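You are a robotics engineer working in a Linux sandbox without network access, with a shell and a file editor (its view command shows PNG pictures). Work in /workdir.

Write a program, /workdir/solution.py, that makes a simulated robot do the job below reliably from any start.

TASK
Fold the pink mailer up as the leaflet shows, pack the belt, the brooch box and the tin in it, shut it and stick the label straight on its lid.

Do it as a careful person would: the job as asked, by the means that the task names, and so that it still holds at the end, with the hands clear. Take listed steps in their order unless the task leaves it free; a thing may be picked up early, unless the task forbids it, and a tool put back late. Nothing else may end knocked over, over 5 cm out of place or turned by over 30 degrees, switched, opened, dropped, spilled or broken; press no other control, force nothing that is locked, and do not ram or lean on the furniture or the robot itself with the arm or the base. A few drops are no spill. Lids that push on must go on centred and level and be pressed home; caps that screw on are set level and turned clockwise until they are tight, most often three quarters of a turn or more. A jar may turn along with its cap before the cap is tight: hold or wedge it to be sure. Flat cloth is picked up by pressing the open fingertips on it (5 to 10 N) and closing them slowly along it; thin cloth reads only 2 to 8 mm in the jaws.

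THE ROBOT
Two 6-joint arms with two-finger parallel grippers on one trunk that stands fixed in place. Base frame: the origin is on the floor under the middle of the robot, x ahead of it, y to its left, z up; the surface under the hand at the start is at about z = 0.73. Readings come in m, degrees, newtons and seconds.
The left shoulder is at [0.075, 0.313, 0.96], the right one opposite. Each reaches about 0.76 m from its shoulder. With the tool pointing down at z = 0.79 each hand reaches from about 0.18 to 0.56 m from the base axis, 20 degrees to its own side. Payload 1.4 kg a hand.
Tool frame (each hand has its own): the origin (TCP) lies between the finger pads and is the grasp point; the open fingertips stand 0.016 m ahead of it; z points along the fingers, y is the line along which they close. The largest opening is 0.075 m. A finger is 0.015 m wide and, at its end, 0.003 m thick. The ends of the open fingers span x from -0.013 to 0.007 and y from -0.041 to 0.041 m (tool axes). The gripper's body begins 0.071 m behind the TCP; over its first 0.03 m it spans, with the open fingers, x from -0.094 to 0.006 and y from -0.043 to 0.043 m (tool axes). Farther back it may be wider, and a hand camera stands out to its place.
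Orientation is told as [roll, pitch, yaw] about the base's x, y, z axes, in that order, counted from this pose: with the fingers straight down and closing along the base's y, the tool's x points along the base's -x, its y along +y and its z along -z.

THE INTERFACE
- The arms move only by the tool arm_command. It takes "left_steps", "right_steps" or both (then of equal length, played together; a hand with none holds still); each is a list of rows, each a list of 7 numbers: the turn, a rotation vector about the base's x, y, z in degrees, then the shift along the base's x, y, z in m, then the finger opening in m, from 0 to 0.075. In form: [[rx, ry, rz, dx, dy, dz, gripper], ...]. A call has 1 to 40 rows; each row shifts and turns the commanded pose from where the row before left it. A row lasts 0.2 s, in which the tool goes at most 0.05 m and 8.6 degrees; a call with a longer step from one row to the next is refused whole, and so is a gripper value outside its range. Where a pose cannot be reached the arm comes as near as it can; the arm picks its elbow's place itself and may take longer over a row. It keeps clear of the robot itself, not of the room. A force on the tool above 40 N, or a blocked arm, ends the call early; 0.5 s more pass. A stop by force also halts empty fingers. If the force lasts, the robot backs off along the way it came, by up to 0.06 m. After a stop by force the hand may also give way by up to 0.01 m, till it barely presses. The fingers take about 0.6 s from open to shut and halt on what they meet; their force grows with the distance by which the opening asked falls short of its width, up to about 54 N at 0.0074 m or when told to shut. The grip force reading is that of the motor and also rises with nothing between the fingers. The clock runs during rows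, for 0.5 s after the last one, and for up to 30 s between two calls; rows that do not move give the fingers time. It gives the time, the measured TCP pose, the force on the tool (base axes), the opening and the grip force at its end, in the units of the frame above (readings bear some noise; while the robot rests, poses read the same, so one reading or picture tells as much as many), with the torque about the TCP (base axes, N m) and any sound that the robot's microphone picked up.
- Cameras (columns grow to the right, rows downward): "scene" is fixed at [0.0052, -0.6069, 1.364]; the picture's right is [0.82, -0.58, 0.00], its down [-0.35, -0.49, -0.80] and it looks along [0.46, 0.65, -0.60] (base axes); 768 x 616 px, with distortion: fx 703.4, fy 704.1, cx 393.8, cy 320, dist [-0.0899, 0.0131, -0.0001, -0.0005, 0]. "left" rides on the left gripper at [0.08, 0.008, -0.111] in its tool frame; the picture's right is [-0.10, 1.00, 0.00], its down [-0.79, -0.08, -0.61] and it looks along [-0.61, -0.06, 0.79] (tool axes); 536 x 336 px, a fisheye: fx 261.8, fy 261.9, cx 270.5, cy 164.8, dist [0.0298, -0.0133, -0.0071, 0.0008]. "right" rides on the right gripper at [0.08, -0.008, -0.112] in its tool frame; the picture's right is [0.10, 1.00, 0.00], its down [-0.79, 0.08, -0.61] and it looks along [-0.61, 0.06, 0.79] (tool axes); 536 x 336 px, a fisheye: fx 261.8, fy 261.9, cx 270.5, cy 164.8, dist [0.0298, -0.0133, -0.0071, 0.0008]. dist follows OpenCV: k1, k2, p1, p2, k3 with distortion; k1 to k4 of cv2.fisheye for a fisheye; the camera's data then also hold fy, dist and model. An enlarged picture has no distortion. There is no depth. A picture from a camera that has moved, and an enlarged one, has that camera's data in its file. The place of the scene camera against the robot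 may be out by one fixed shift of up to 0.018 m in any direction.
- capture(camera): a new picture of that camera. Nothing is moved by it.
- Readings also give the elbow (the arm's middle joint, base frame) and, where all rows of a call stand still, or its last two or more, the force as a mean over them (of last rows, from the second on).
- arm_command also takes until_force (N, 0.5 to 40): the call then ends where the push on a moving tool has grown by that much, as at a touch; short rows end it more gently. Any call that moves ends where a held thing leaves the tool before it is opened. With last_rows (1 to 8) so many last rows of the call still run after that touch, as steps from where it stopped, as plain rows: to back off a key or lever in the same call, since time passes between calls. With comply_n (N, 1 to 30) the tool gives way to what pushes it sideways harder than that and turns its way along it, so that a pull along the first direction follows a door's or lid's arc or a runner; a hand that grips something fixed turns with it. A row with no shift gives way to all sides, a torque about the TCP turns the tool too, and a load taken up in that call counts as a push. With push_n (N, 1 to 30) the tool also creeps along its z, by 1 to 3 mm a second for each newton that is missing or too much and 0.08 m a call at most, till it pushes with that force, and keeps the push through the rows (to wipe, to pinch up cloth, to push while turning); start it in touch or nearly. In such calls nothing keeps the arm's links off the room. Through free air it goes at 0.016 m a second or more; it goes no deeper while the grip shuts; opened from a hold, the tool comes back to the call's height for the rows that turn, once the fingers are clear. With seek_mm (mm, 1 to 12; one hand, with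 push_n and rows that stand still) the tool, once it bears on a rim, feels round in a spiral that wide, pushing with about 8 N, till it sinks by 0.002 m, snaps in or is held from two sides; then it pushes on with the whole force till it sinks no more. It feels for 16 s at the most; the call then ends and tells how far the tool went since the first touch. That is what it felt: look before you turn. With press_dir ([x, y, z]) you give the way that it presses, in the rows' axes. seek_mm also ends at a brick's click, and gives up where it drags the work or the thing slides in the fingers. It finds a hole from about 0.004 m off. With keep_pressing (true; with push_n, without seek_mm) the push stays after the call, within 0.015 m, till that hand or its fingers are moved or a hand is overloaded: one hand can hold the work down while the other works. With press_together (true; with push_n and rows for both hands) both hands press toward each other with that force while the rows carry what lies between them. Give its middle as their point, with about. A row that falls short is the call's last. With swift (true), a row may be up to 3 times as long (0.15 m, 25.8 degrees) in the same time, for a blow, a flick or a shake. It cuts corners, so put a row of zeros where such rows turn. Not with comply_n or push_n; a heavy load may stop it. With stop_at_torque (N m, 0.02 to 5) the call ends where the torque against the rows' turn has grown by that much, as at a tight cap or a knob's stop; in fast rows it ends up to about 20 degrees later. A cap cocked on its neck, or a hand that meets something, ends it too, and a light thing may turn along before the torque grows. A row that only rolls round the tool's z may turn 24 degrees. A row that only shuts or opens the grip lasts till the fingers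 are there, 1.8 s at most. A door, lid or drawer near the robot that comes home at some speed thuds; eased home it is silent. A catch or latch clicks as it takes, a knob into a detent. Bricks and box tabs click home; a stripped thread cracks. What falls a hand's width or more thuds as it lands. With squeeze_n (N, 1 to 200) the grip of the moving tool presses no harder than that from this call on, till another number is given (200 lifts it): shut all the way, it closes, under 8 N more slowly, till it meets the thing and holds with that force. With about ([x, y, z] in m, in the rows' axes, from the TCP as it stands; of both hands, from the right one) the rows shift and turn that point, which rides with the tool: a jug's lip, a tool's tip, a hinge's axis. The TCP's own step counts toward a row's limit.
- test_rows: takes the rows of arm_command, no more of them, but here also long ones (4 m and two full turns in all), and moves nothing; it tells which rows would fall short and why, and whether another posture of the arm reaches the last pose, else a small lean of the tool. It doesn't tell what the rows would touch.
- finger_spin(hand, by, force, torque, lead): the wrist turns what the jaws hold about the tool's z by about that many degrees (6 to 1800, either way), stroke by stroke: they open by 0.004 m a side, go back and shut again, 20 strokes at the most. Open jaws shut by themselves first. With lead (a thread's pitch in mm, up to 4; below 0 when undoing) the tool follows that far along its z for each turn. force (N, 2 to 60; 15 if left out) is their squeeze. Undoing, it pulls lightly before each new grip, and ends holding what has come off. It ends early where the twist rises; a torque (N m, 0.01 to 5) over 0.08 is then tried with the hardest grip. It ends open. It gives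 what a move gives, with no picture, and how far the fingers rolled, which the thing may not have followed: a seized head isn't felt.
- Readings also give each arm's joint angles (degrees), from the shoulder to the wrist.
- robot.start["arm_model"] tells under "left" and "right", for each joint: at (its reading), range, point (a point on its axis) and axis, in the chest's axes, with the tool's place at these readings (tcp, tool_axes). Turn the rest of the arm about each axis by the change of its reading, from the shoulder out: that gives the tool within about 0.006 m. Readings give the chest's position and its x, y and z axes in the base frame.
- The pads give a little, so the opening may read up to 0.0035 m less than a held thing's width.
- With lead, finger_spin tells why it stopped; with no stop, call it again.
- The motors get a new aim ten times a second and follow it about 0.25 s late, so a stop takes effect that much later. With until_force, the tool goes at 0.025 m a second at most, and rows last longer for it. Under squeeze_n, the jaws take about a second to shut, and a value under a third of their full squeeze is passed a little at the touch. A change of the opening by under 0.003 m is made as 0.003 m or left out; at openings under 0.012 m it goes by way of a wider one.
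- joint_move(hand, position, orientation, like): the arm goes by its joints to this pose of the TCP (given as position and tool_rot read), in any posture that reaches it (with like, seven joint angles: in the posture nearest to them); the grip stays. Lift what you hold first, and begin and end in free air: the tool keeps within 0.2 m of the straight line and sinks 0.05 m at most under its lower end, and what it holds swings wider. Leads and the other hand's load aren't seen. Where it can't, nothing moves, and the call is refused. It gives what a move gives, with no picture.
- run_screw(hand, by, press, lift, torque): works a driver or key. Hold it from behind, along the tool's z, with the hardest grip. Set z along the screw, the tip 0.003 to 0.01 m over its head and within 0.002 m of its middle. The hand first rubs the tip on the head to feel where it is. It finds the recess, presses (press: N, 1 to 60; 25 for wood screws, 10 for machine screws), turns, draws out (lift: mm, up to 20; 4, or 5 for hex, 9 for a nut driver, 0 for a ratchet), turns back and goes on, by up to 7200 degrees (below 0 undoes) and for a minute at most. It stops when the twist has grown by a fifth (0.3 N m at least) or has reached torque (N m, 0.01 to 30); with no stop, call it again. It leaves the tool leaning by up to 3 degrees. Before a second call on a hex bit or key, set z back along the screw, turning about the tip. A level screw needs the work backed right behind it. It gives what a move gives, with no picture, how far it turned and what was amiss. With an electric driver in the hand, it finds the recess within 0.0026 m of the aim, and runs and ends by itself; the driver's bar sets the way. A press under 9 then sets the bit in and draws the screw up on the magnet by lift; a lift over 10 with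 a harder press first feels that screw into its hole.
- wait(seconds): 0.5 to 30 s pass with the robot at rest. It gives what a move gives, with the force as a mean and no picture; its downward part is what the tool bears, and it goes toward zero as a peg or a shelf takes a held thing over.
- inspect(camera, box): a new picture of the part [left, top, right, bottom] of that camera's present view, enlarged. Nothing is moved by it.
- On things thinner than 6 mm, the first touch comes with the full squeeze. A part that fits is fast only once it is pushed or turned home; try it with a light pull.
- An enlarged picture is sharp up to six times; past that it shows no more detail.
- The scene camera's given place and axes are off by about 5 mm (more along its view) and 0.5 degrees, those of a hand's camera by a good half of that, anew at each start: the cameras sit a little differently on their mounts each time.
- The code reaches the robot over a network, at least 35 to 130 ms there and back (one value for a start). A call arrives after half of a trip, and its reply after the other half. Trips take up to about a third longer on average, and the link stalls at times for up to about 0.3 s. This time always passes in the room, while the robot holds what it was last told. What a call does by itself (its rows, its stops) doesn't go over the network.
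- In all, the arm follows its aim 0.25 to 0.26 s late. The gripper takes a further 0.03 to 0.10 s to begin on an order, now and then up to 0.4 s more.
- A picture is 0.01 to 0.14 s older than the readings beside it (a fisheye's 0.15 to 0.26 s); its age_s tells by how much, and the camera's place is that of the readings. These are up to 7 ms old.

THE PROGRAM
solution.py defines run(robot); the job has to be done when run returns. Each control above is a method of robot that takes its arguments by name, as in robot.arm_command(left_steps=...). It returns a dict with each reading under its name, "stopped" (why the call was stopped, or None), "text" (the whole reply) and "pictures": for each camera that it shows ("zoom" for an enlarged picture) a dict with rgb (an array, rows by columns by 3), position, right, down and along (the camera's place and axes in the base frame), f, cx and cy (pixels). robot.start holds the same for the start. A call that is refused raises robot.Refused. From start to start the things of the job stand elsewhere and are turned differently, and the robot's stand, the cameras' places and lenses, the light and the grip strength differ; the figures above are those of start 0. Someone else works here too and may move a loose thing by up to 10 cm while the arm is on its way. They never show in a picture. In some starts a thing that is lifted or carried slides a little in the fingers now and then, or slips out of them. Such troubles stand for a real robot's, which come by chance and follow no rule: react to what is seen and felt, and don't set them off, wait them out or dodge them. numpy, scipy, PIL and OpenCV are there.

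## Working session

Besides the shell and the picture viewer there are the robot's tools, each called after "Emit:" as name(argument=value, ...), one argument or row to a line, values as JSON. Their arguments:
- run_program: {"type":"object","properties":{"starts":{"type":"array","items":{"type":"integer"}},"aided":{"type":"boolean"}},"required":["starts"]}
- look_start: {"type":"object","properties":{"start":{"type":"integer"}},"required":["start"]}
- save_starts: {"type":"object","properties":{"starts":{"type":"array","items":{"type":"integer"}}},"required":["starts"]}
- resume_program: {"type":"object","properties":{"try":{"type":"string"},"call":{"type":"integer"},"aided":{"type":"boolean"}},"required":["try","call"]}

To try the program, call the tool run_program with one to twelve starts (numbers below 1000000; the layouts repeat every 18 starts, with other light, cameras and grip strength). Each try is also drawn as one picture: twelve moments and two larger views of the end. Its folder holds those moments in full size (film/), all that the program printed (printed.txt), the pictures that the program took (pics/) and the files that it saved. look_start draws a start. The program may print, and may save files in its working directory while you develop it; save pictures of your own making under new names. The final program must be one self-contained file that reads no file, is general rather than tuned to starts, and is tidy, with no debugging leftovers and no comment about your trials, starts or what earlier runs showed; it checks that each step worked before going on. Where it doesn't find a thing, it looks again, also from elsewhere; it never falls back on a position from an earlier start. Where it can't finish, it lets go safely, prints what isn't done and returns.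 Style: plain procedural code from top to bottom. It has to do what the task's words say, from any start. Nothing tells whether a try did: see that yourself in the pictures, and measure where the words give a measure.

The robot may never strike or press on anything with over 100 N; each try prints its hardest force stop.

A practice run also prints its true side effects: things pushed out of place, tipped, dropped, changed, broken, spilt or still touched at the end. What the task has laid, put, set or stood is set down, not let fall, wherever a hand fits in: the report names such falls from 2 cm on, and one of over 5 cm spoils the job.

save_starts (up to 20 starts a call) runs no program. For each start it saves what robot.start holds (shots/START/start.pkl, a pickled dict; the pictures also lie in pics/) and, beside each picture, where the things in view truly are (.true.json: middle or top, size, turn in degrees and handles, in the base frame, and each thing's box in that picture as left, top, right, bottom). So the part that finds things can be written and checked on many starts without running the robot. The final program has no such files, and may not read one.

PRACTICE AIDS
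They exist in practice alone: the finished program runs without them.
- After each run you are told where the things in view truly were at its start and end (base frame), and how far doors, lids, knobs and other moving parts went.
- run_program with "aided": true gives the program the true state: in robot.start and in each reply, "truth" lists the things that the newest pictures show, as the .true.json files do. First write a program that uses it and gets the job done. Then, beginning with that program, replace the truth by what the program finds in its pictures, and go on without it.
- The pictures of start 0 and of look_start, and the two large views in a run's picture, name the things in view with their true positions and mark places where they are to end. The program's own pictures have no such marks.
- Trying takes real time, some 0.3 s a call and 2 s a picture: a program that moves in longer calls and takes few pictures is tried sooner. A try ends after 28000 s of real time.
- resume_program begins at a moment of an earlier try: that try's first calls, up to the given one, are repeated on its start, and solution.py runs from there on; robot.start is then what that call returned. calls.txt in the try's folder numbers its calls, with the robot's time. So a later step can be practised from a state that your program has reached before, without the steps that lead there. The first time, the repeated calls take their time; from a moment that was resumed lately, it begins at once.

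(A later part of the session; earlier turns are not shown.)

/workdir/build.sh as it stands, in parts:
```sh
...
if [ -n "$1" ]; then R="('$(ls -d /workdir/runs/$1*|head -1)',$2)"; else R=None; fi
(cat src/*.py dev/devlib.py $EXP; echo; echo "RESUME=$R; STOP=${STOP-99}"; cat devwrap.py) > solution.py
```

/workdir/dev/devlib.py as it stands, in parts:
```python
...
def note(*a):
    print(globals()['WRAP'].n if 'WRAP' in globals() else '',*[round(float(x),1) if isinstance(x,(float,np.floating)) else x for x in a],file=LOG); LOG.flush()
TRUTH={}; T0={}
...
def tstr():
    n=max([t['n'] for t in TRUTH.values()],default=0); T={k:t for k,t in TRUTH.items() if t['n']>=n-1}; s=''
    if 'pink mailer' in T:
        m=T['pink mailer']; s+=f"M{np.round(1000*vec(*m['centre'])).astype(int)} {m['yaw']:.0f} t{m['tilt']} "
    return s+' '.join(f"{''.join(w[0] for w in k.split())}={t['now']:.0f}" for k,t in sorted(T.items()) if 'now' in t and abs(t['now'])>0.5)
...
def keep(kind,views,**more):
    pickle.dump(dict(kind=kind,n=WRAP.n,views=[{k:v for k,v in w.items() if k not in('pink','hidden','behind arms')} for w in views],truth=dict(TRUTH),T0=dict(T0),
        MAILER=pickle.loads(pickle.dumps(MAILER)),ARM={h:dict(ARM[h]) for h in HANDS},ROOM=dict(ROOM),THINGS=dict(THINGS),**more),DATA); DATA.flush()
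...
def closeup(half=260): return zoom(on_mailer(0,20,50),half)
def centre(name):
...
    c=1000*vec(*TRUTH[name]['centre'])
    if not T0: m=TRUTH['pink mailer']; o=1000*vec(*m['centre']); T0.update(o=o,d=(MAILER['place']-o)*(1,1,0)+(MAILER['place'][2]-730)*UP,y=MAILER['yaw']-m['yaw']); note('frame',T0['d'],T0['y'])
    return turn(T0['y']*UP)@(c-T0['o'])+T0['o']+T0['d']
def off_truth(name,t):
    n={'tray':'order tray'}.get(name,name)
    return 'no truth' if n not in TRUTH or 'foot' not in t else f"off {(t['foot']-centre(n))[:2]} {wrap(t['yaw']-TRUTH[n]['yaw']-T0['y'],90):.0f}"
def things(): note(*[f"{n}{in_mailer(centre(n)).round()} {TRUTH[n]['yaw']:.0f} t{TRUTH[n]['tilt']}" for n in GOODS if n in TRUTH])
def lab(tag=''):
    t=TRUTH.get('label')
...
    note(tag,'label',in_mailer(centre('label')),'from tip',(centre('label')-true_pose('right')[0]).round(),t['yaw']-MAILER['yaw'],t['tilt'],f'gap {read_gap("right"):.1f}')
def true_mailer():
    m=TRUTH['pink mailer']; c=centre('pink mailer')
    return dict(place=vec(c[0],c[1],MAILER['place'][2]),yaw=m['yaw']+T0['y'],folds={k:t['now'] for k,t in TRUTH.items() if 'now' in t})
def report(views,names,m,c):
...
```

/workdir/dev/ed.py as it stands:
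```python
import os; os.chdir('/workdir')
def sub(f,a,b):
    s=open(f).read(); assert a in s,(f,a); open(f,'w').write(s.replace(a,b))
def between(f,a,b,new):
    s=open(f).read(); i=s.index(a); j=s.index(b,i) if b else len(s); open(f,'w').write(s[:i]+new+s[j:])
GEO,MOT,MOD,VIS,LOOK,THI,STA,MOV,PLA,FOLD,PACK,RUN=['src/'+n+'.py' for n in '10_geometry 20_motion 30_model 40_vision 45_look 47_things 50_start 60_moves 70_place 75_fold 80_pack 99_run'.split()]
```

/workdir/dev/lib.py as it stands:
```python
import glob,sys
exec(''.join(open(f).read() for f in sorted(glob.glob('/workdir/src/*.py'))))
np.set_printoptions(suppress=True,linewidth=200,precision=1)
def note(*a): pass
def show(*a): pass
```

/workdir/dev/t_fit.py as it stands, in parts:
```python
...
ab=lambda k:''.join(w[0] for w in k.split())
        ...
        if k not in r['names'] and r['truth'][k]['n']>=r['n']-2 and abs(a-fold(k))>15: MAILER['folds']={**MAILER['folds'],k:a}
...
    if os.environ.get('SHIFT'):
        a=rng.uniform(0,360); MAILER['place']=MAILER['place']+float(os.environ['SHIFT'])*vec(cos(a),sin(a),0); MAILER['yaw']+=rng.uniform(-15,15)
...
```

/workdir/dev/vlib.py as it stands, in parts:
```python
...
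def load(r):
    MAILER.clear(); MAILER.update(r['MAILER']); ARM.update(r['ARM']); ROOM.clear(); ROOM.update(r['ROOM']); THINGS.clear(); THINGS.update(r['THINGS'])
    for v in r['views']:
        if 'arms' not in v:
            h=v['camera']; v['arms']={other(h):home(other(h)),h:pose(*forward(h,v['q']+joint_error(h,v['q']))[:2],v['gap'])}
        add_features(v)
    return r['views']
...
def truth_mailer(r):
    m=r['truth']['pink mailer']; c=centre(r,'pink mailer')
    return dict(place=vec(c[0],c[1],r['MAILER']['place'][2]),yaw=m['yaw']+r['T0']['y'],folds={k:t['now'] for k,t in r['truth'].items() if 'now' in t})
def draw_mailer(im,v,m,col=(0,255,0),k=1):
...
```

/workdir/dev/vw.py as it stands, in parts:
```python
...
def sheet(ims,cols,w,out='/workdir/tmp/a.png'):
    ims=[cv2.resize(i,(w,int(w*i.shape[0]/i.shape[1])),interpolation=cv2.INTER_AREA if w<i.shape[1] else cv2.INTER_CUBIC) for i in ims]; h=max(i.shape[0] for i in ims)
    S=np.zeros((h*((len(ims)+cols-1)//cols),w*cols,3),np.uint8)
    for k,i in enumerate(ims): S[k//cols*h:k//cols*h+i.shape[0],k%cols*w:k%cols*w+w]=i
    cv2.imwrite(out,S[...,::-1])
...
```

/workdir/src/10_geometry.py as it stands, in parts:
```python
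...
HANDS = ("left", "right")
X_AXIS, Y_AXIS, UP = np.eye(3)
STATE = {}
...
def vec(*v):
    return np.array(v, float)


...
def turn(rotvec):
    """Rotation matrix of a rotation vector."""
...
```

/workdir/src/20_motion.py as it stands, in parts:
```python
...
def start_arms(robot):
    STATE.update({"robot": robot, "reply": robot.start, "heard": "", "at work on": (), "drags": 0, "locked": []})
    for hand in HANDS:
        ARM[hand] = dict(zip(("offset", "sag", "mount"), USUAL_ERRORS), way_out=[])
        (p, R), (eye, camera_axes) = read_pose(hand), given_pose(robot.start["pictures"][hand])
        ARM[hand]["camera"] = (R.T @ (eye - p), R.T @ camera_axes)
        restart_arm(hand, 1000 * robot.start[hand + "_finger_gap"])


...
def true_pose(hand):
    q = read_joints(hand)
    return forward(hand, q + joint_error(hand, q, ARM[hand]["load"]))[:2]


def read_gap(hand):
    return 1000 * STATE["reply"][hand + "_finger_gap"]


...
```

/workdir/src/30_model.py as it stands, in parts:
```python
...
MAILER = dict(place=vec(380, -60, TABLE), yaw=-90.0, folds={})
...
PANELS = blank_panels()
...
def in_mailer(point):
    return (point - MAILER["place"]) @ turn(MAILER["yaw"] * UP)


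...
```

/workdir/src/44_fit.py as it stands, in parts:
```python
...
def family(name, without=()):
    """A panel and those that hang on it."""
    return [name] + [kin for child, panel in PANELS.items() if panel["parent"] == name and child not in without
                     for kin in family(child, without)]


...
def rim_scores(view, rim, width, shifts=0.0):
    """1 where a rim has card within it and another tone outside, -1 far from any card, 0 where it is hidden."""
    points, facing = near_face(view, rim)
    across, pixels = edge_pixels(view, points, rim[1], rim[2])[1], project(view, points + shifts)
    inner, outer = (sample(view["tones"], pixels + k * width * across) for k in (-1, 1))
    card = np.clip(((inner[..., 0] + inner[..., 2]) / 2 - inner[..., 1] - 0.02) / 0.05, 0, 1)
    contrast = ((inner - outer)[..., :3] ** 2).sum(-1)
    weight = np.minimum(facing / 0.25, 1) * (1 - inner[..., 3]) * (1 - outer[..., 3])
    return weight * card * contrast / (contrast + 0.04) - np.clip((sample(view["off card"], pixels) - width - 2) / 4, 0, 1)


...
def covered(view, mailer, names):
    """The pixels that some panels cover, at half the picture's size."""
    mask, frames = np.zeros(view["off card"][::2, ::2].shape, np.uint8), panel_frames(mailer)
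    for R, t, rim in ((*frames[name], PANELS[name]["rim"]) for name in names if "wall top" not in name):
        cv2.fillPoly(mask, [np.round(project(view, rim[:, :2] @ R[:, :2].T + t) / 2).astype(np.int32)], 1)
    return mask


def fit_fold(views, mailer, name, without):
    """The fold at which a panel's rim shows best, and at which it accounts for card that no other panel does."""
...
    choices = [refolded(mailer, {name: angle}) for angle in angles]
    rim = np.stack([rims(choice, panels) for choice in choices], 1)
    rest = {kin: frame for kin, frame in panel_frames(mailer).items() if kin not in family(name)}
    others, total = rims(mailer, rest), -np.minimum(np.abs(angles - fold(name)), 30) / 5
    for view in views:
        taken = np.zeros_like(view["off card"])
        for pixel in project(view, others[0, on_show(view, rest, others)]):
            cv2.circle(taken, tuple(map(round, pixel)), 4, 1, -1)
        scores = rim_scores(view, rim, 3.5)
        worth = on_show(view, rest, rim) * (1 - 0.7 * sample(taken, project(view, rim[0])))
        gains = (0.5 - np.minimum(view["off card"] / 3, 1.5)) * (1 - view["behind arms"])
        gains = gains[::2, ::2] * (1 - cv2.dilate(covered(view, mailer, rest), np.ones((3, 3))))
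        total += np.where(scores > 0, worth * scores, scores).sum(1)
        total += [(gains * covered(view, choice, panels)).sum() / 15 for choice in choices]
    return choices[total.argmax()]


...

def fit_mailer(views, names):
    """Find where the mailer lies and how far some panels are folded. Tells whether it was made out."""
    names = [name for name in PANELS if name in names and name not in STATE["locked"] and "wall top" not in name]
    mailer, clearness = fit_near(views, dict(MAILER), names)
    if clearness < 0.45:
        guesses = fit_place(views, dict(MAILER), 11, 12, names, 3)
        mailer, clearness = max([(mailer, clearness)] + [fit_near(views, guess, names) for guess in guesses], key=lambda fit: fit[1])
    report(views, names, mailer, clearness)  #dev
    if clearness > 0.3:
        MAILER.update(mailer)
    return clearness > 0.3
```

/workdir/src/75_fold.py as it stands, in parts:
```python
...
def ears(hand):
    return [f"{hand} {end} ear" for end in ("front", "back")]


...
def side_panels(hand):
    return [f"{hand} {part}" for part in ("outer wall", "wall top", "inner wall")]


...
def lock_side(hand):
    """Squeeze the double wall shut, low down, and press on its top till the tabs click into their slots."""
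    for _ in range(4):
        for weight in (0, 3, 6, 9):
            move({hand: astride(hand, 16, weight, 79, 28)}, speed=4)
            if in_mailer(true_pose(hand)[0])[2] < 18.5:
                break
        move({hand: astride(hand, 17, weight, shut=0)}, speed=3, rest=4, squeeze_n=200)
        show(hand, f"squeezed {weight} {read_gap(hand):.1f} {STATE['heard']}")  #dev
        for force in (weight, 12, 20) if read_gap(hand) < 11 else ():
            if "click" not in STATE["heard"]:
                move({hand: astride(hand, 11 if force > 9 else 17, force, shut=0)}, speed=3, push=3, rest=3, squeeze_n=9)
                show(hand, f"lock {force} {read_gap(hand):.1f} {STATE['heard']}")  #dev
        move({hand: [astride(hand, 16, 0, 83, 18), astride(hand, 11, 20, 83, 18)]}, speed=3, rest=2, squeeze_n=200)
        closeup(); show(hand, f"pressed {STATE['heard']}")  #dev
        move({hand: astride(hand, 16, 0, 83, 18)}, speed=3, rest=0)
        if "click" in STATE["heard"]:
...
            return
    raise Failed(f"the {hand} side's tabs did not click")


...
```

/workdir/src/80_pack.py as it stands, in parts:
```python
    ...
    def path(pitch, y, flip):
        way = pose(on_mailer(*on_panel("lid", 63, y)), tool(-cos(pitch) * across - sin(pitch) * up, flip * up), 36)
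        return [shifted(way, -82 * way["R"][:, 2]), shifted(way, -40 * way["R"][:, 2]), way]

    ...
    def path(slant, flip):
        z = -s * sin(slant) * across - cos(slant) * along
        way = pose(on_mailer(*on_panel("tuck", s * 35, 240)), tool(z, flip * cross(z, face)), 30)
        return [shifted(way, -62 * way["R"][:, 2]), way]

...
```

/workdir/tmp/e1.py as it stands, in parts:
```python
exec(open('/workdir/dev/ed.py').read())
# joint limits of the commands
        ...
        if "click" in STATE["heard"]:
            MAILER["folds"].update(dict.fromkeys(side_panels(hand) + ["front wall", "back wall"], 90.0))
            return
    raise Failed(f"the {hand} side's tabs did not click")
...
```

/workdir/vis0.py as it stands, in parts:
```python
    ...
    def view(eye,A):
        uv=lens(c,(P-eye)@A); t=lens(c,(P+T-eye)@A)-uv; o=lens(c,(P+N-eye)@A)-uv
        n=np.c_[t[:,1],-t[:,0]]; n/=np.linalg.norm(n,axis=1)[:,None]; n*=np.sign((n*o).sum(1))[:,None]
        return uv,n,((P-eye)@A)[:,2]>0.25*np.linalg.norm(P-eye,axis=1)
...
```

```bash
cd /workdir; cat > tmp/e.py <<'EOF'
exec(open('/workdir/dev/ed.py').read())
FIT='src/44_fit.py'
sub(FIT,'''    angles, panels = np.arange(-6, 121, 3.0), family(name, without)
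''','''    most = 184 - mailer["folds"].get("back wall", 0) if name == "lid" else 121
    angles, panels = np.arange(-6, min(most, 121), 3.0), family(name, without)
''')
sub(FIT,'''if name in names and "wall top" not in name]''','''if name in names and name not in STATE["locked"] and "wall top" not in name]''')
sub(MOT,'''"at work on": (), "drags": 0})''','''"at work on": (), "drags": 0, "locked": []})''')
sub(FOLD,'''            MAILER["folds"].update(dict.fromkeys(side_panels(hand) + ["front wall", "back wall"], 90.0))
''','''            STATE["locked"] = STATE["locked"] + [*ears(hand), hand + " inner wall"]
            MAILER["folds"].update(dict.fromkeys(side_panels(hand) + ears(hand) + ["front wall", "back wall"], 90.0))
''')
between('dev/devlib.py','def centre(name)','def off_truth','''def centre(name):
    if name not in TRUTH: return np.zeros(3)
    c=1000*vec(*TRUTH[name]['centre'])
    if not T0: m=TRUTH['pink mailer']; o=1000*vec(*m['centre']); T0.update(o=o,d=(MAILER['place']-o)*(1,1,0)+(MAILER['place'][2]-730)*UP,y=MAILER['yaw']-m['yaw']); note('frame',T0['d'],T0['y'])
    return turn(T0['y']*UP)@(c-T0['o'])+T0['o']+T0['d']
''')
between('dev/devlib.py','def lab(','def true_mailer','''def lab(tag=''):
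    t=TRUTH.get('label')
    if not t: return note(tag,f'gap {read_gap("right"):.1f}')
    note(tag,'label',in_mailer(centre('label')),'from tip',(centre('label')-true_pose('right')[0]).round(),t['yaw']-MAILER['yaw'],t['tilt'],f'gap {read_gap("right"):.1f}')
''')
between('dev/devlib.py','def fit_mailer',None,'''def report(views,names,m,c):
    z=closeup()['pictures']['zoom']; keep('look',views,names=names,zoom=z,locked=STATE['locked']); ab=lambda k:''.join(w[0] for w in k.split())
    T=true_mailer() if 'pink mailer' in TRUTH else None
    d=lambda a,b:'%.1f,%.1f,%.1f'%(*((a['place']-b['place'])@turn(b['yaw']*UP))[:2],a['yaw']-b['yaw'])
    note('LOOK',len(views),f'c={c:.2f} moved',d(m,MAILER),*[f"{ab(k)}:{m['folds'][k]:.0f}" for k in names],*(['| err',d(m,T),
      *[f"!{ab(k)}:{m['folds'].get(k,0):.0f}/{a:.0f}" for k,a in T['folds'].items() if abs(a-m['folds'].get(k,0))>6 and TRUTH[k]['n']>=WRAP.n-1],'|',tstr()] if T else []))
''')
sub('dev/t_fit.py',"    if os.environ.get('SHIFT'):","""    STATE['locked']=[k for h in HANDS if T['folds'].get(h+' wall top',0)>70 and T['folds'].get(h+' outer wall',0)>82 for k in (*ears(h),h+' inner wall')]
    for k in STATE['locked']: MAILER['folds']={**MAILER['folds'],k:90,k.replace('inner wall','wall top'):90}
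    if os.environ.get('SHIFT'):""")
EOF
python3 tmp/e.py; export OMP_NUM_THREADS=1 OPENBLAS_NUM_THREADS=1; (python3 dev/t_fit.py 073 2 0 > tmp/f0.txt 2>&1 & python3 dev/t_fit.py 073 2 1 > tmp/f1.txt 2>&1; wait); cat tmp/f0.txt tmp/f1.txt | sort > tmp/f.txt; wc -l tmp/f.txt; cat > dev/s_fit.py <<'EOF'
import sys,re,numpy as np
E=[];bad=[];C=[]
for l in open(sys.argv[1]):
    m=re.search(r'c=(\S+) d=(\S+),(\S+),(\S+)',l)
    if not m: print(l.strip()); continue
    c,*d=map(float,m.groups()); E.append(d); C.append(c)
    fs=[(k,float(a),float(b)) for k,a,b,q in re.findall(r'(\w+):-?\d+>(-?\d+)/(-?\d+)(\??)',l) if not q]
    if c<0.42 or max(map(abs,d[:2]))>4.5 or abs(d[2])>2 or any(abs(a-b)>5 for k,a,b in fs): print(l.strip()[:200])
E=np.array(E); print(len(E),'median abs',np.median(np.abs(E),0),'p90',np.percentile(np.abs(E),90,0),'clear',np.percentile(C,[1,10,50]))
EOF
python3 dev/s_fit.py tmp/f.txt
```

```text
156 tmp/f.txt
073_0_0444 6 c=0.46 d=0.8,0.2,0.4 tilt=7 t=1.1 fw:80>84/79 bw:4>-2/8 l:-2>2/-1?
073_10_0534 6 c=0.54 d=-1.2,-1.0,0.3 tilt=7 t=1.2 fw:81>85/81 bw:2>-2/7 l:-1>2/-0?
073_11_0275 6 c=0.46 d=-0.4,-4.1,1.6 tilt=0 t=0.6 fw:0>-7/0
073_13_0541 6 c=0.59 d=0.1,-1.7,0.2 tilt=6 t=1.1 fw:81>84/81 bw:9>-1/7 l:0>1/-2?
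073_13_1642 6 c=0.55 d=-1.6,-1.1,0.2 tilt=0 t=0.8 l:90>91/91 t:90>81/88
073_15_0235 6 c=0.31 d=0.0,-0.0,-0.9 tilt=0 t=3.5 fw:9>-1/0
073_15_0283 6 c=0.38 d=0.0,0.8,-0.6 tilt=0 t=3.5 fw:9>7/7
073_15_0377 6 c=0.22 d=-0.4,0.9,-0.5 tilt=0 t=3.7 fw:82>82/82
073_15_0429 6 c=0.32 d=-0.3,0.0,0.1 tilt=0 t=4.8 fw:82>82/82 bw:9>-1/0 l:-0>1/-0?
073_15_0471 6 c=0.19 d=-0.9,-0.3,-0.7 tilt=0 t=5.1 fw:82>81/82 bw:9>-0/0 l:-0>0/-0?
073_15_0515 6 c=0.20 d=-0.7,-0.9,-0.1 tilt=0 t=5.1 fw:82>81/82 bw:9>-1/0 l:-0>1/0?
073_15_0559 6 c=0.30 d=0.4,-1.1,-0.3 tilt=5 t=4.8 fw:82>85/82 bw:9>102/6 l:0>21/-1?
073_15_0607 6 c=0.17 d=-0.7,-0.9,0.2 tilt=5 t=5.3 fw:82>85/81 bw:9>-1/6 l:-1>1/-1
073_15_0651 6 c=0.08 d=-3.9,-1.1,-0.3 tilt=7 t=4.4 fw:81>85/81 bw:9>113/7 l:-1>2/-1
073_15_1059 3 c=0.43 d=-5.2,-0.2,-1.3 tilt=0 t=2.0 lfe:93>92/93? lbe:88>86/88
073_15_1125 6 c=0.28 d=-0.0,-0.6,-0.9 tilt=0 t=4.1 bw:90>89/90 low:90>86/90
073_17_0531 6 c=0.58 d=-0.0,0.4,0.5 tilt=6 t=1.1 fw:82>83/82 bw:9>-0/7 l:-0>-0/-2?
073_17_0571 6 c=0.60 d=-0.3,-0.6,0.5 tilt=7 t=1.1 fw:82>82/82 bw:7>-0/8 l:-2>-0/-1?
073_17_1175 3 c=0.44 d=-2.1,-0.9,-0.0 tilt=0 t=2.1 lfe:90>88/90? lbe:75>80/74
073_2_0392 6 c=0.64 d=-1.1,0.7,0.2 tilt=0 t=0.6 fw:82>77/84
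073_2_0432 6 c=0.72 d=-0.7,-0.8,0.2 tilt=0 t=1.1 fw:84>108/84 bw:0>-0/0 l:-0>-0/0?
073_2_0512 6 c=0.72 d=-1.5,-0.8,0.2 tilt=0 t=1.1 fw:84>106/84 bw:0>-0/0 l:0>-0/0?
073_2_0552 6 c=0.72 d=-1.4,-0.8,0.2 tilt=0 t=1.1 fw:84>113/84 bw:0>-0/0 l:0>-0/0?
073_2_0672 6 c=0.64 d=-1.5,-0.2,0.1 tilt=0 t=1.1 fw:84>92/84 bw:0>-0/0 l:0>-1/0?
073_4_0389 6 c=0.67 d=-0.8,-1.4,-0.5 tilt=5 t=1.0 fw:81>84/80 bw:9>-1/6 l:-0>1/-1?
073_4_0439 6 c=0.57 d=-1.2,-1.2,-0.3 tilt=9 t=1.1 fw:80>82/80 bw:9>-1/10 l:-1>1/-1?
073_6_0506 5 c=0.69 d=-1.8,0.1,0.2 tilt=6 t=0.9 fw:82>82/82 bw:9>-0/7 l:-0>-0/-2?
156 median abs [0.7 0.8 0.3] p90 [1.8 1.7 0.8] clear [0.181 0.48  0.61 ]
```

```bash
cd /workdir; export OMP_NUM_THREADS=1 OPENBLAS_NUM_THREADS=1; DRAW=1 python3 dev/t_fit.py 073_15_0471; cp tmp/a.png tmp/b.png; DRAW=1 python3 dev/t_fit.py 073_2_0512; sed -n 1,110p src/40_vision.py
```

```text
073_15_0471 6 c=0.19 d=-0.9,-0.3,-0.7 tilt=0 t=4.7 fw:82>81/82 bw:9>-0/0 l:-0>0/-0?
073_2_0512 6 c=0.72 d=-1.5,-0.8,0.2 tilt=0 t=1.1 fw:84>106/84 bw:0>-0/0 l:0>-0/0?


# ---------------------------------------------------------------- pictures

def camera_pose(view):
    """Where a hand's camera truly was, by the present calibration."""
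    hand, q = view["camera"], view["q"]
    p, R = forward(hand, q + joint_error(hand, q, view["load"]))[:2]
    mount = ARM[hand]["mount"]
    return p + R @ (view["mounted"][0] + mount[:3]), R @ turn(mount[3:]) @ view["mounted"][1]


def take(camera):
    view = dict(STATE["robot"].capture(camera=camera)["pictures"][camera], camera=camera)
    view["eye"], view["axes"] = given_pose(view)
    if camera in HANDS:
        p, R = read_pose(camera)
        view.update(q=read_joints(camera), load=ARM[camera]["load"], gap=read_gap(camera),
                    mounted=(R.T @ (view["eye"] - p), R.T @ view["axes"]))
        view["eye"], view["axes"] = camera_pose(view)
    view["arms"] = {hand: pose(*true_pose(hand), read_gap(hand)) for hand in HANDS}
    add_features(view)
    return view


def arm_mask(view):
    """Where the arms, the gripper that carries the camera too, or the picture's border may hide something."""
    mask = np.ones(view["rgb"].shape[:2], np.uint8)
    mask[3:-3, 3:-3] = 0
    if view.get("model") == "fisheye":
        rows, columns = np.indices(mask.shape)
        mask[np.hypot(columns - view["cx"], rows - view["cy"]) > 1.03 * view["f"]] = 1
    spokes = np.array([np.eye(3), -np.eye(3)]).reshape(6, 3)
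    spokes = unit(np.vstack([spokes, spokes + np.roll(spokes, 1, 0), spokes + np.roll(spokes, 2, 0)]))
    for hand, way in view["arms"].items():
        own = hand == view["camera"]
        pixels = project(view, arm_balls(hand, way)[:, None] + (RADII + (2 if own else 7))[:, None, None] * spokes)
        parts = [np.flatnonzero((GRIPPER[:, 4] == finger) & (GRIPPER[:, 2] > -110)) for finger in (1, -1, 0)]
        for part in parts + ([] if own else [[i - 1, i] for i in range(parts[2][-1] + 1, len(RADII))]):
            corners = pixels[part].reshape(-1, 2)
            corners = corners[np.abs(corners - (view["cx"], view["cy"])).max(1) < 2 * view["f"]]
            if len(corners):
                cv2.fillConvexPoly(mask, cv2.convexHull(corners.astype(np.int32)), 1)
    return mask.astype(np.float32)


def add_features(view):
    """'pink' is high on the card; 'hidden' marks the border and what is as dark as a gripper; 'tones' are logarithms."""
    rgb = view["rgb"].astype(np.float32)
    pink = cv2.GaussianBlur((rgb[..., 0] + rgb[..., 2]) / 2 - 0.8 * rgb[..., 1], (0, 0), 0.8)
    light = cv2.GaussianBlur(rgb.mean(2), (0, 0), 1.5)
    hue = cv2.GaussianBlur((rgb[..., 0] + rgb[..., 2]) / 2 - rgb[..., 1], (0, 0), 2)
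    dark = (light < 0.5 * np.median(light[hue >= np.percentile(hue, 96)])).astype(np.uint8)
    hidden = cv2.dilate(cv2.morphologyEx(dark, cv2.MORPH_OPEN, np.ones((7, 7))), np.ones((9, 9)))
    hidden[:2] = hidden[-2:] = hidden[:, :2] = hidden[:, -2:] = 1
    view.update({"pink": pink, "hidden": hidden.astype(np.float32), "behind arms": arm_mask(view)})
    tones = view["tones"] = np.dstack([np.log(cv2.GaussianBlur(rgb, (0, 0), 0.8) + 8), view["behind arms"]])
    card = ((tones[..., 0] + tones[..., 2]) / 2 - tones[..., 1] > 0.05) | (rgb[..., 0] > 250) | (view["behind arms"] > 0)
    view["off card"] = cv2.distanceTransform(1 - cv2.morphologyEx(card.astype(np.uint8), cv2.MORPH_OPEN, np.ones((3, 3))), cv2.DIST_L2, 3)


def project(view, points, eye=None, camera_axes=None):
    """Pixels of points; far outside the picture for those that the lens cannot see."""
    q = (points - (view["eye"] if eye is None else eye)) @ (view["axes"] if camera_axes is None else camera_axes)
    radius = np.hypot(q[..., 0], q[..., 1]) + 1e-9
    angle = np.arctan2(radius, q[..., 2])
    k = view.get("dist", np.zeros(5))
    if view.get("model") == "fisheye":
        seen, t = angle < 1.25, angle
        scale = t * (1 + k[0] * t ** 2 + k[1] * t ** 4 + k[2] * t ** 6 + k[3] * t ** 8) / radius
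    else:
        seen, t = angle < 0.9, np.tan(angle)
        scale = t * (1 + k[0] * t ** 2 + k[1] * t ** 4 + k[4] * t ** 6) / radius
    scale = np.where(seen, scale, 5 / radius)
    return np.stack([view["f"] * scale * q[..., 0] + view["cx"],
                     view.get("fy", view["f"]) * scale * q[..., 1] + view["cy"]], -1)


def sample(image, pixels):
    flat = pixels.reshape(len(pixels), -1, 2).astype(np.float32)
    values = cv2.remap(image, flat[..., 0], flat[..., 1], cv2.INTER_LINEAR, borderMode=cv2.BORDER_REPLICATE)
    return values.reshape(pixels.shape[:-1] + image.shape[2:])


def plane_grid(xs, ys, z):
    x, y = np.meshgrid(xs, ys, indexing="ij")
    return np.stack([x, y, np.full_like(x, z, dtype=float)], -1)


# ---------------------------------------------------------------- finding the flat blank

def search_blank(view):
    """(score, place, yaw) of the flat blank, to a few centimetres."""
    cell = 5.0
    grid = plane_grid(np.arange(0, 900, cell), np.arange(-650, 550, cell), MAILER["place"][2])
    pixels = project(view, grid)
    rgb = sample(view["rgb"], pixels).astype(np.float32)
    seen = (sample(view["hidden"], pixels) < 0.5).astype(np.float32)
    pink = ((rgb[..., 0] + rgb[..., 2]) / 2 - rgb[..., 1]) / (rgb.mean(2) + 20)
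    pink = np.clip(pink - np.percentile(pink[seen > 0], 35), 0, 0.07) * seen
    best = (0.0, MAILER["place"], MAILER["yaw"])
    for yaw in np.arange(-150.0, -29, 4):
        inside = np.zeros((131, 131), np.float32)
        for panel in PANELS.values():
            corners = panel["outline"] @ turn(yaw * UP)[:2, :2].T / cell + 65
            cv2.fillPoly(inside, [np.round(corners[:, ::-1]).astype(np.int32)], 1)
        around = cv2.dilate(inside, np.ones((13, 13))) - inside
        sums = [cv2.filter2D(image, -1, mask, borderType=cv2.BORDER_CONSTANT)
                for mask in (inside, around) for image in (pink, seen)]
        score = (sums[0] / (sums[1] + 50) - sums[2] / (sums[3] + 50)) * np.sqrt(np.abs(sums[1] * sums[3]))
```

View /workdir/tmp/b.png

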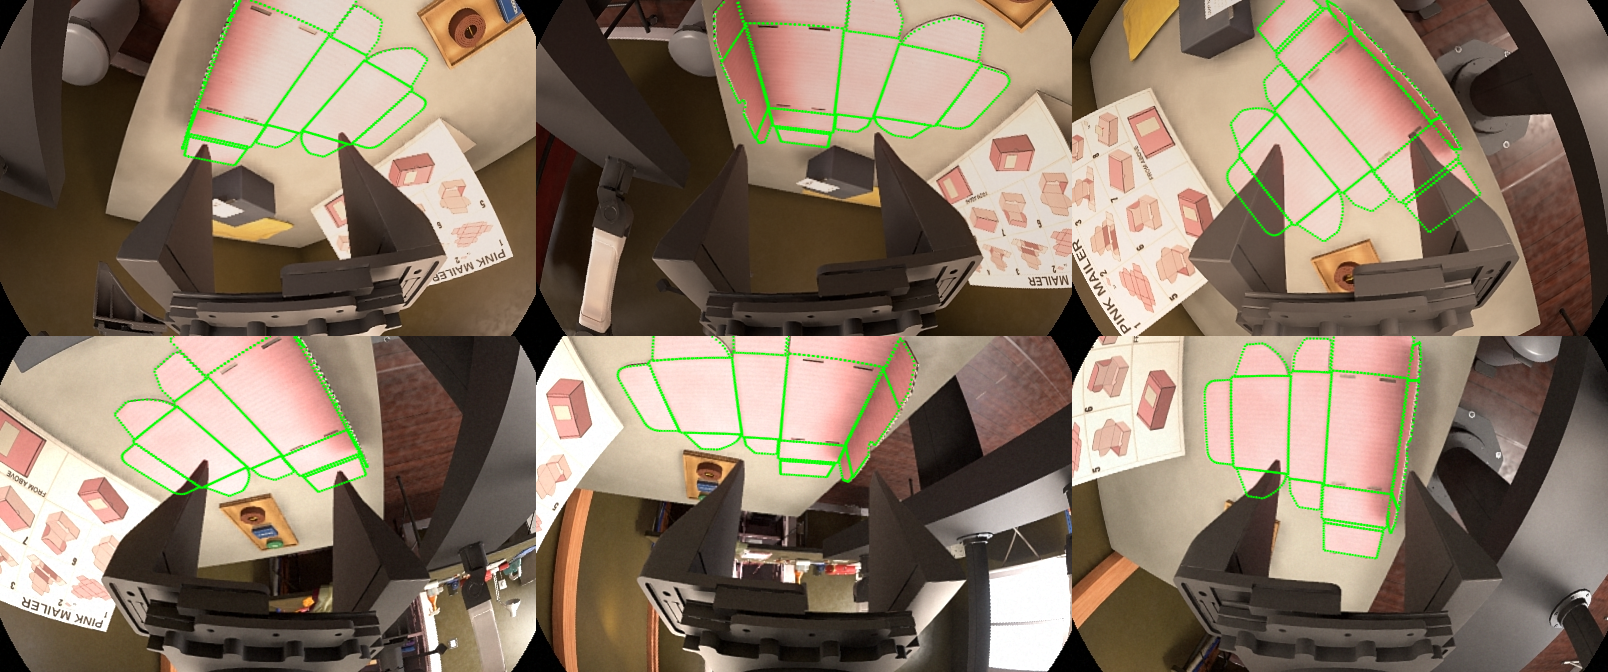

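View /workdir/tmp/a.png

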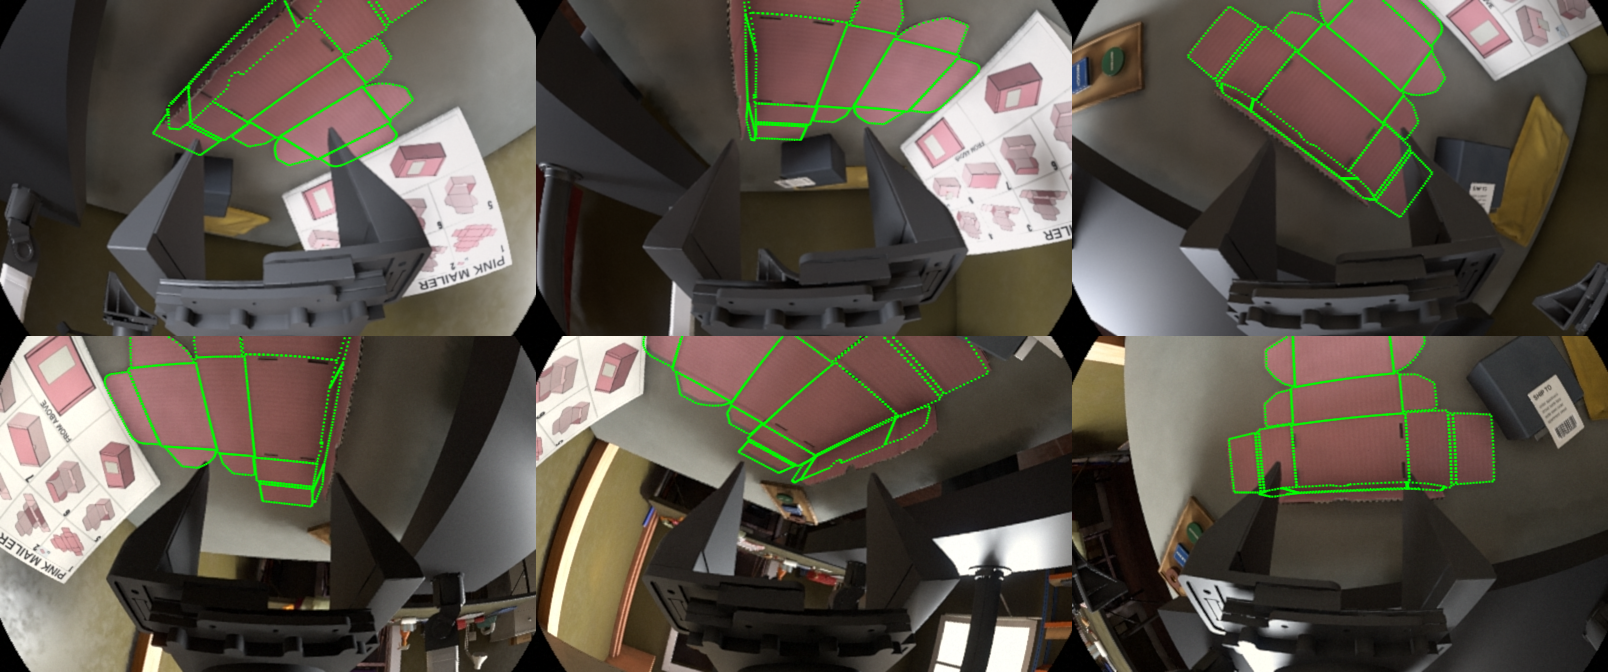

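```bash
cd /workdir; export OMP_NUM_THREADS=1 OPENBLAS_NUM_THREADS=1; cat > tmp/t.py <<'EOF'
exec(open('/workdir/dev/vlib.py').read())
import glob,os,collections
S=collections.defaultdict(list)
fs=sorted(glob.glob('/workdir/tmp/looks/*.pkl'))
for f in fs[::3]:
    r=pickle.load(open(f,'rb')); V=load(r); T=truth_mailer(r)
    if r['truth']['pink mailer']['tilt']>1: continue
    for v in V:
        t=v['tones'][::2,::2]; p=(t[...,0]+t[...,2])/2-t[...,1]; m=covered(v,T,PANELS); ok=t[...,3]<0.5
        i=(cv2.erode(m,np.ones((3,3)))>0)&ok; o=(cv2.dilate(m,np.ones((11,11)))>0)&(cv2.dilate(m,np.ones((5,5)))==0)&ok
        if i.sum()>100 and o.sum()>50: S[int(os.path.basename(f).split('_')[1]),v['camera'][0]].append([*np.percentile(p[i],(5,25,50)),*np.percentile(p[o],(25,50,75,90)),(v['rgb'][::2,::2,0][i]>250).mean(),(v['rgb'][::2,::2,0][o]>250).mean()])
for k in sorted(S): print(k,len(S[k]),(100*np.median(S[k],0)).round().astype(int),'table median range',(100*np.percentile(np.array(S[k])[:,4],(0,100))).round())
EOF
python3 tmp/t.py
```

```text
(0, 'l') 18 [11 13 14 -3 -3 -3 -2  0  0] table median range [-3. -3.]
(0, 'r') 21 [ 8 10 12 -4 -4 -3 -2 54  0] table median range [-4. -3.]
(1, 'l') 21 [11 17 18 -3 -1  1 11  0  0] table median range [-3.  0.]
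(1, 'r') 15 [11 18 19 -1  0  8 14  0  0] table median range [-1.  2.]
(2, 'l') 12 [18 19 20 -2 -1  0  1  0  0] table median range [-2. -1.]
(2, 'r') 11 [16 17 18 -4 -3 -3 -2  0  0] table median range [-4. -3.]
(3, 'l') 6 [12 13 14 -4 -4 -4  0  0  0] table median range [-4. -4.]
(3, 'r') 6 [10 11 12 -5 -4 -4 -3  0  0] table median range [-4. -4.]
(4, 'l') 24 [16 18 19 -2 -1 -1  0  3  0] table median range [-1. -1.]
(4, 'r') 20 [12 15 16 -4 -4 -4 -3  0  0] table median range [-4. -4.]
(5, 'l') 15 [10 15 16 -5 -4 -3 -1  1  0] table median range [-4. -4.]
(5, 'r') 8 [13 15 17 -3 -2 -2 -1  0  0] table median range [-3. -2.]
(6, 'l') 12 [15 16 18 -3 -3 -2 -2  1  0] table median range [-3. -2.]
(6, 'r') 10 [15 17 18 -4 -3 -2 -1  0  0] table median range [-3. -3.]
(7, 'l') 18 [15 19 20 -1 -1  1  5 13  0] table median range [-1.  2.]
(7, 'r') 10 [12 16 18 -2 -1  2  6  2  0] table median range [-1. -0.]
(8, 'l') 12 [16 17 18 -2 -2 -2  1  0  0] table median range [-2. -1.]
(8, 'r') 11 [12 14 15 -3 -3 -2  0 24  0] table median range [-3. -2.]
(9, 'l') 6 [13 14 15 -4 -4 -4 -1  0  0] table median range [-4. -4.]
(9, 'r') 5 [15 16 16 -3 -3 -3 -2  0  0] table median range [-3. -3.]
(10, 'l') 30 [ 6 16 17 -3 -3 -2 -1  0  0] table median range [-3. -2.]
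(10, 'r') 27 [ 4 15 17 -4 -4 -3 -2  0  0] table median range [-4. -3.]
(11, 'l') 6 [14 15 16 -3 -3 -3 -2 28  0] table median range [-3. -3.]
(11, 'r') 6 [14 15 16 -3 -3 -2 -2  1  0] table median range [-3. -2.]
(12, 'l') 15 [16 17 19 -3 -2 -1  0  0  0] table median range [-2. -1.]
(12, 'r') 14 [16 18 19 -2 -2 -1  0  0  0] table median range [-2. -1.]
(13, 'l') 24 [ 9 14 16 -5 -4 -4 -3  4  0] table median range [-5. -4.]
(13, 'r') 21 [ 6 12 15 -6 -5 -5 -4  0  0] table median range [-5. -5.]
(14, 'l') 9 [16 17 18 -1 -1  0  0  3 10] table median range [-1. -1.]
(14, 'r') 6 [15 17 17 -2 -2 -1  0 24 11] table median range [-2. -1.]
(15, 'l') 15 [ 4  7 11 -2 -2 -1  1  0  0] table median range [-2. -1.]
(15, 'r') 12 [ 4  8 10 -3 -2 -1  7 72  0] table median range [-3. -2.]
(16, 'l') 18 [15 17 18 -4 -3 -1  1  0  0] table median range [-4. -2.]
(16, 'r') 8 [13 14 17 -3 -3  3  5  0  0] table median range [-3. -2.]
(17, 'l') 15 [15 18 19 -2 -2  0  2  4  0] table median range [-2. -1.]
(17, 'r') 12 [12 14 15 -2 -2 -1  7 43  0] table median range [-2. -2.]
```

```bash
cd /workdir; export OMP_NUM_THREADS=1 OPENBLAS_NUM_THREADS=1; cat > tmp/e.py <<'EOF'
exec(open('/workdir/dev/ed.py').read())
FIT='src/44_fit.py'
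sub(VIS,'''    card = ((tones[..., 0] + tones[..., 2]) / 2 - tones[..., 1] > 0.05) | (rgb[..., 0] > 250) | (view["behind arms"] > 0)
''','''    greys = (np.abs(pinkness(tones) + 0.025) < 0.055) & (view["behind arms"] == 0)
    tones[..., 1] += np.median(np.append(pinkness(tones)[greys], 0))
    card = (pinkness(tones) > 0.055) | (rgb[..., 0] > 250) | (view["behind arms"] > 0)
''')
sub(VIS,'''def add_features(view):''','''def pinkness(tones):
    return (tones[..., 0] + tones[..., 2]) / 2 - tones[..., 1]


def add_features(view):''')
sub(FIT,'''np.clip(((inner[..., 0] + inner[..., 2]) / 2 - inner[..., 1] - 0.02) / 0.05, 0, 1)''','''np.clip((pinkness(inner) - 0.03) / 0.05, 0, 1)''')
EOF
python3 tmp/e.py; python3 dev/t_fit.py 073_15;  python3 dev/t_fit.py 073_2_0; cat > tmp/t.py <<'EOF'
exec(open('/workdir/dev/vlib.py').read())
r=pickle.load(open('/workdir/tmp/looks/073_2_0512.pkl','rb')); V=load(r); T=truth_mailer(r)
sheet([draw_mailer(np.dstack([np.clip(v['off card']*40,0,255).astype(np.uint8)]*3).copy(),v,T) for v in V],3,536)
EOF
python3 tmp/t.py
```

```text
073_15_0235 6 c=0.36 d=0.0,0.0,-0.9 tilt=0 t=3.4 fw:9>-0/0
073_15_0283 6 c=0.42 d=0.0,0.8,-0.6 tilt=0 t=3.2 fw:9>7/7
073_15_0377 6 c=0.25 d=-0.4,0.9,-0.5 tilt=0 t=3.3 fw:82>82/82
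073_15_0429 6 c=0.36 d=-0.3,0.0,0.1 tilt=0 t=4.7 fw:82>82/82 bw:9>-1/0 l:-0>1/-0?
073_15_0471 6 c=0.21 d=-0.9,-0.3,-0.7 tilt=0 t=4.8 fw:82>81/82 bw:9>-0/0 l:-0>0/-0?
073_15_0515 6 c=0.21 d=-0.7,-0.9,-0.1 tilt=0 t=4.7 fw:82>81/82 bw:9>-1/0 l:-0>1/0?
073_15_0559 6 c=0.30 d=0.4,-1.1,-0.3 tilt=5 t=4.6 fw:82>85/82 bw:9>102/6 l:0>21/-1?
073_15_0607 6 c=0.18 d=-0.7,-0.9,0.2 tilt=5 t=4.8 fw:82>85/81 bw:9>-1/6 l:-1>1/-1
073_15_0651 6 c=0.10 d=-3.9,-1.1,-0.3 tilt=7 t=4.5 fw:81>85/81 bw:9>113/7 l:-1>2/-1
073_15_0731 6 c=0.52 d=-0.8,-0.7,-0.7 tilt=0 t=1.1 fw:81>81/81 bw:80>81/82 l:0>6/5
073_15_0767 3 c=0.52 d=0.1,-1.1,-0.8 tilt=0 t=0.4 bw:82>79/80
073_15_0876 6 c=0.48 d=-0.8,-0.8,-0.8 tilt=0 t=1.3 fw:90>82/83 bw:80>74/74 rfe:91>91/91 rbe:91>86/85
073_15_0918 3 c=0.56 d=-2.8,1.0,-0.7 tilt=0 t=0.4 bw:74>74/74
073_15_1023 6 c=0.49 d=-0.9,-0.2,-0.5 tilt=0 t=1.3 fw:89>82/83 bw:74>72/73 lfe:91>93/93 lbe:91>88/88
073_15_1059 3 c=0.46 d=-5.5,-0.2,-1.3 tilt=0 t=0.4 lfe:93>92/93? lbe:88>86/88
073_15_1125 6 c=0.31 d=-0.0,-0.6,-0.9 tilt=0 t=4.0 bw:90>89/90 low:90>86/90
073_15_1157 3 c=0.54 d=-0.1,-0.4,0.0 tilt=0 t=0.2
073_15_1221 6 c=0.53 d=-0.7,3.6,-0.3 tilt=0 t=0.6 row:90>91/90
073_2_0172 5 c=0.10 d=51.3,57.0,24.1 tilt=0 t=2.8 fw:0>9/0
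073_2_0212 6 c=0.79 d=-1.1,0.4,0.3 tilt=0 t=0.6 fw:0>3/0
073_2_0252 6 c=0.79 d=-1.0,-0.1,0.4 tilt=0 t=0.6 fw:0>1/0
073_2_0298 6 c=0.82 d=-1.0,0.2,0.3 tilt=0 t=0.6 fw:9>6/8
073_2_0392 6 c=0.65 d=-1.1,0.7,0.2 tilt=0 t=0.6 fw:82>77/84
073_2_0432 6 c=0.72 d=-0.7,-0.8,0.2 tilt=0 t=1.1 fw:84>108/84 bw:0>-0/0 l:-0>-0/0?
073_2_0472 6 c=0.68 d=-0.8,-0.3,0.2 tilt=0 t=1.1 fw:84>88/84 bw:0>-0/0 l:0>-1/0?
073_2_0512 6 c=0.72 d=-1.5,-0.8,0.2 tilt=0 t=1.1 fw:84>106/84 bw:0>-0/0 l:0>-0/0?
073_2_0552 6 c=0.72 d=-1.4,-0.8,0.2 tilt=0 t=1.2 fw:84>113/84 bw:0>-0/0 l:0>-0/0?
073_2_0592 6 c=0.65 d=-1.3,-0.5,0.2 tilt=0 t=1.2 fw:84>89/84 bw:0>-0/0 l:0>-0/0?
073_2_0632 6 c=0.69 d=-1.4,-0.6,0.1 tilt=0 t=1.1 fw:84>87/84 bw:0>-0/0 l:0>-0/0?
073_2_0672 6 c=0.64 d=-1.5,-0.2,0.1 tilt=0 t=1.2 fw:84>92/84 bw:0>-0/0 l:0>-1/0?
```

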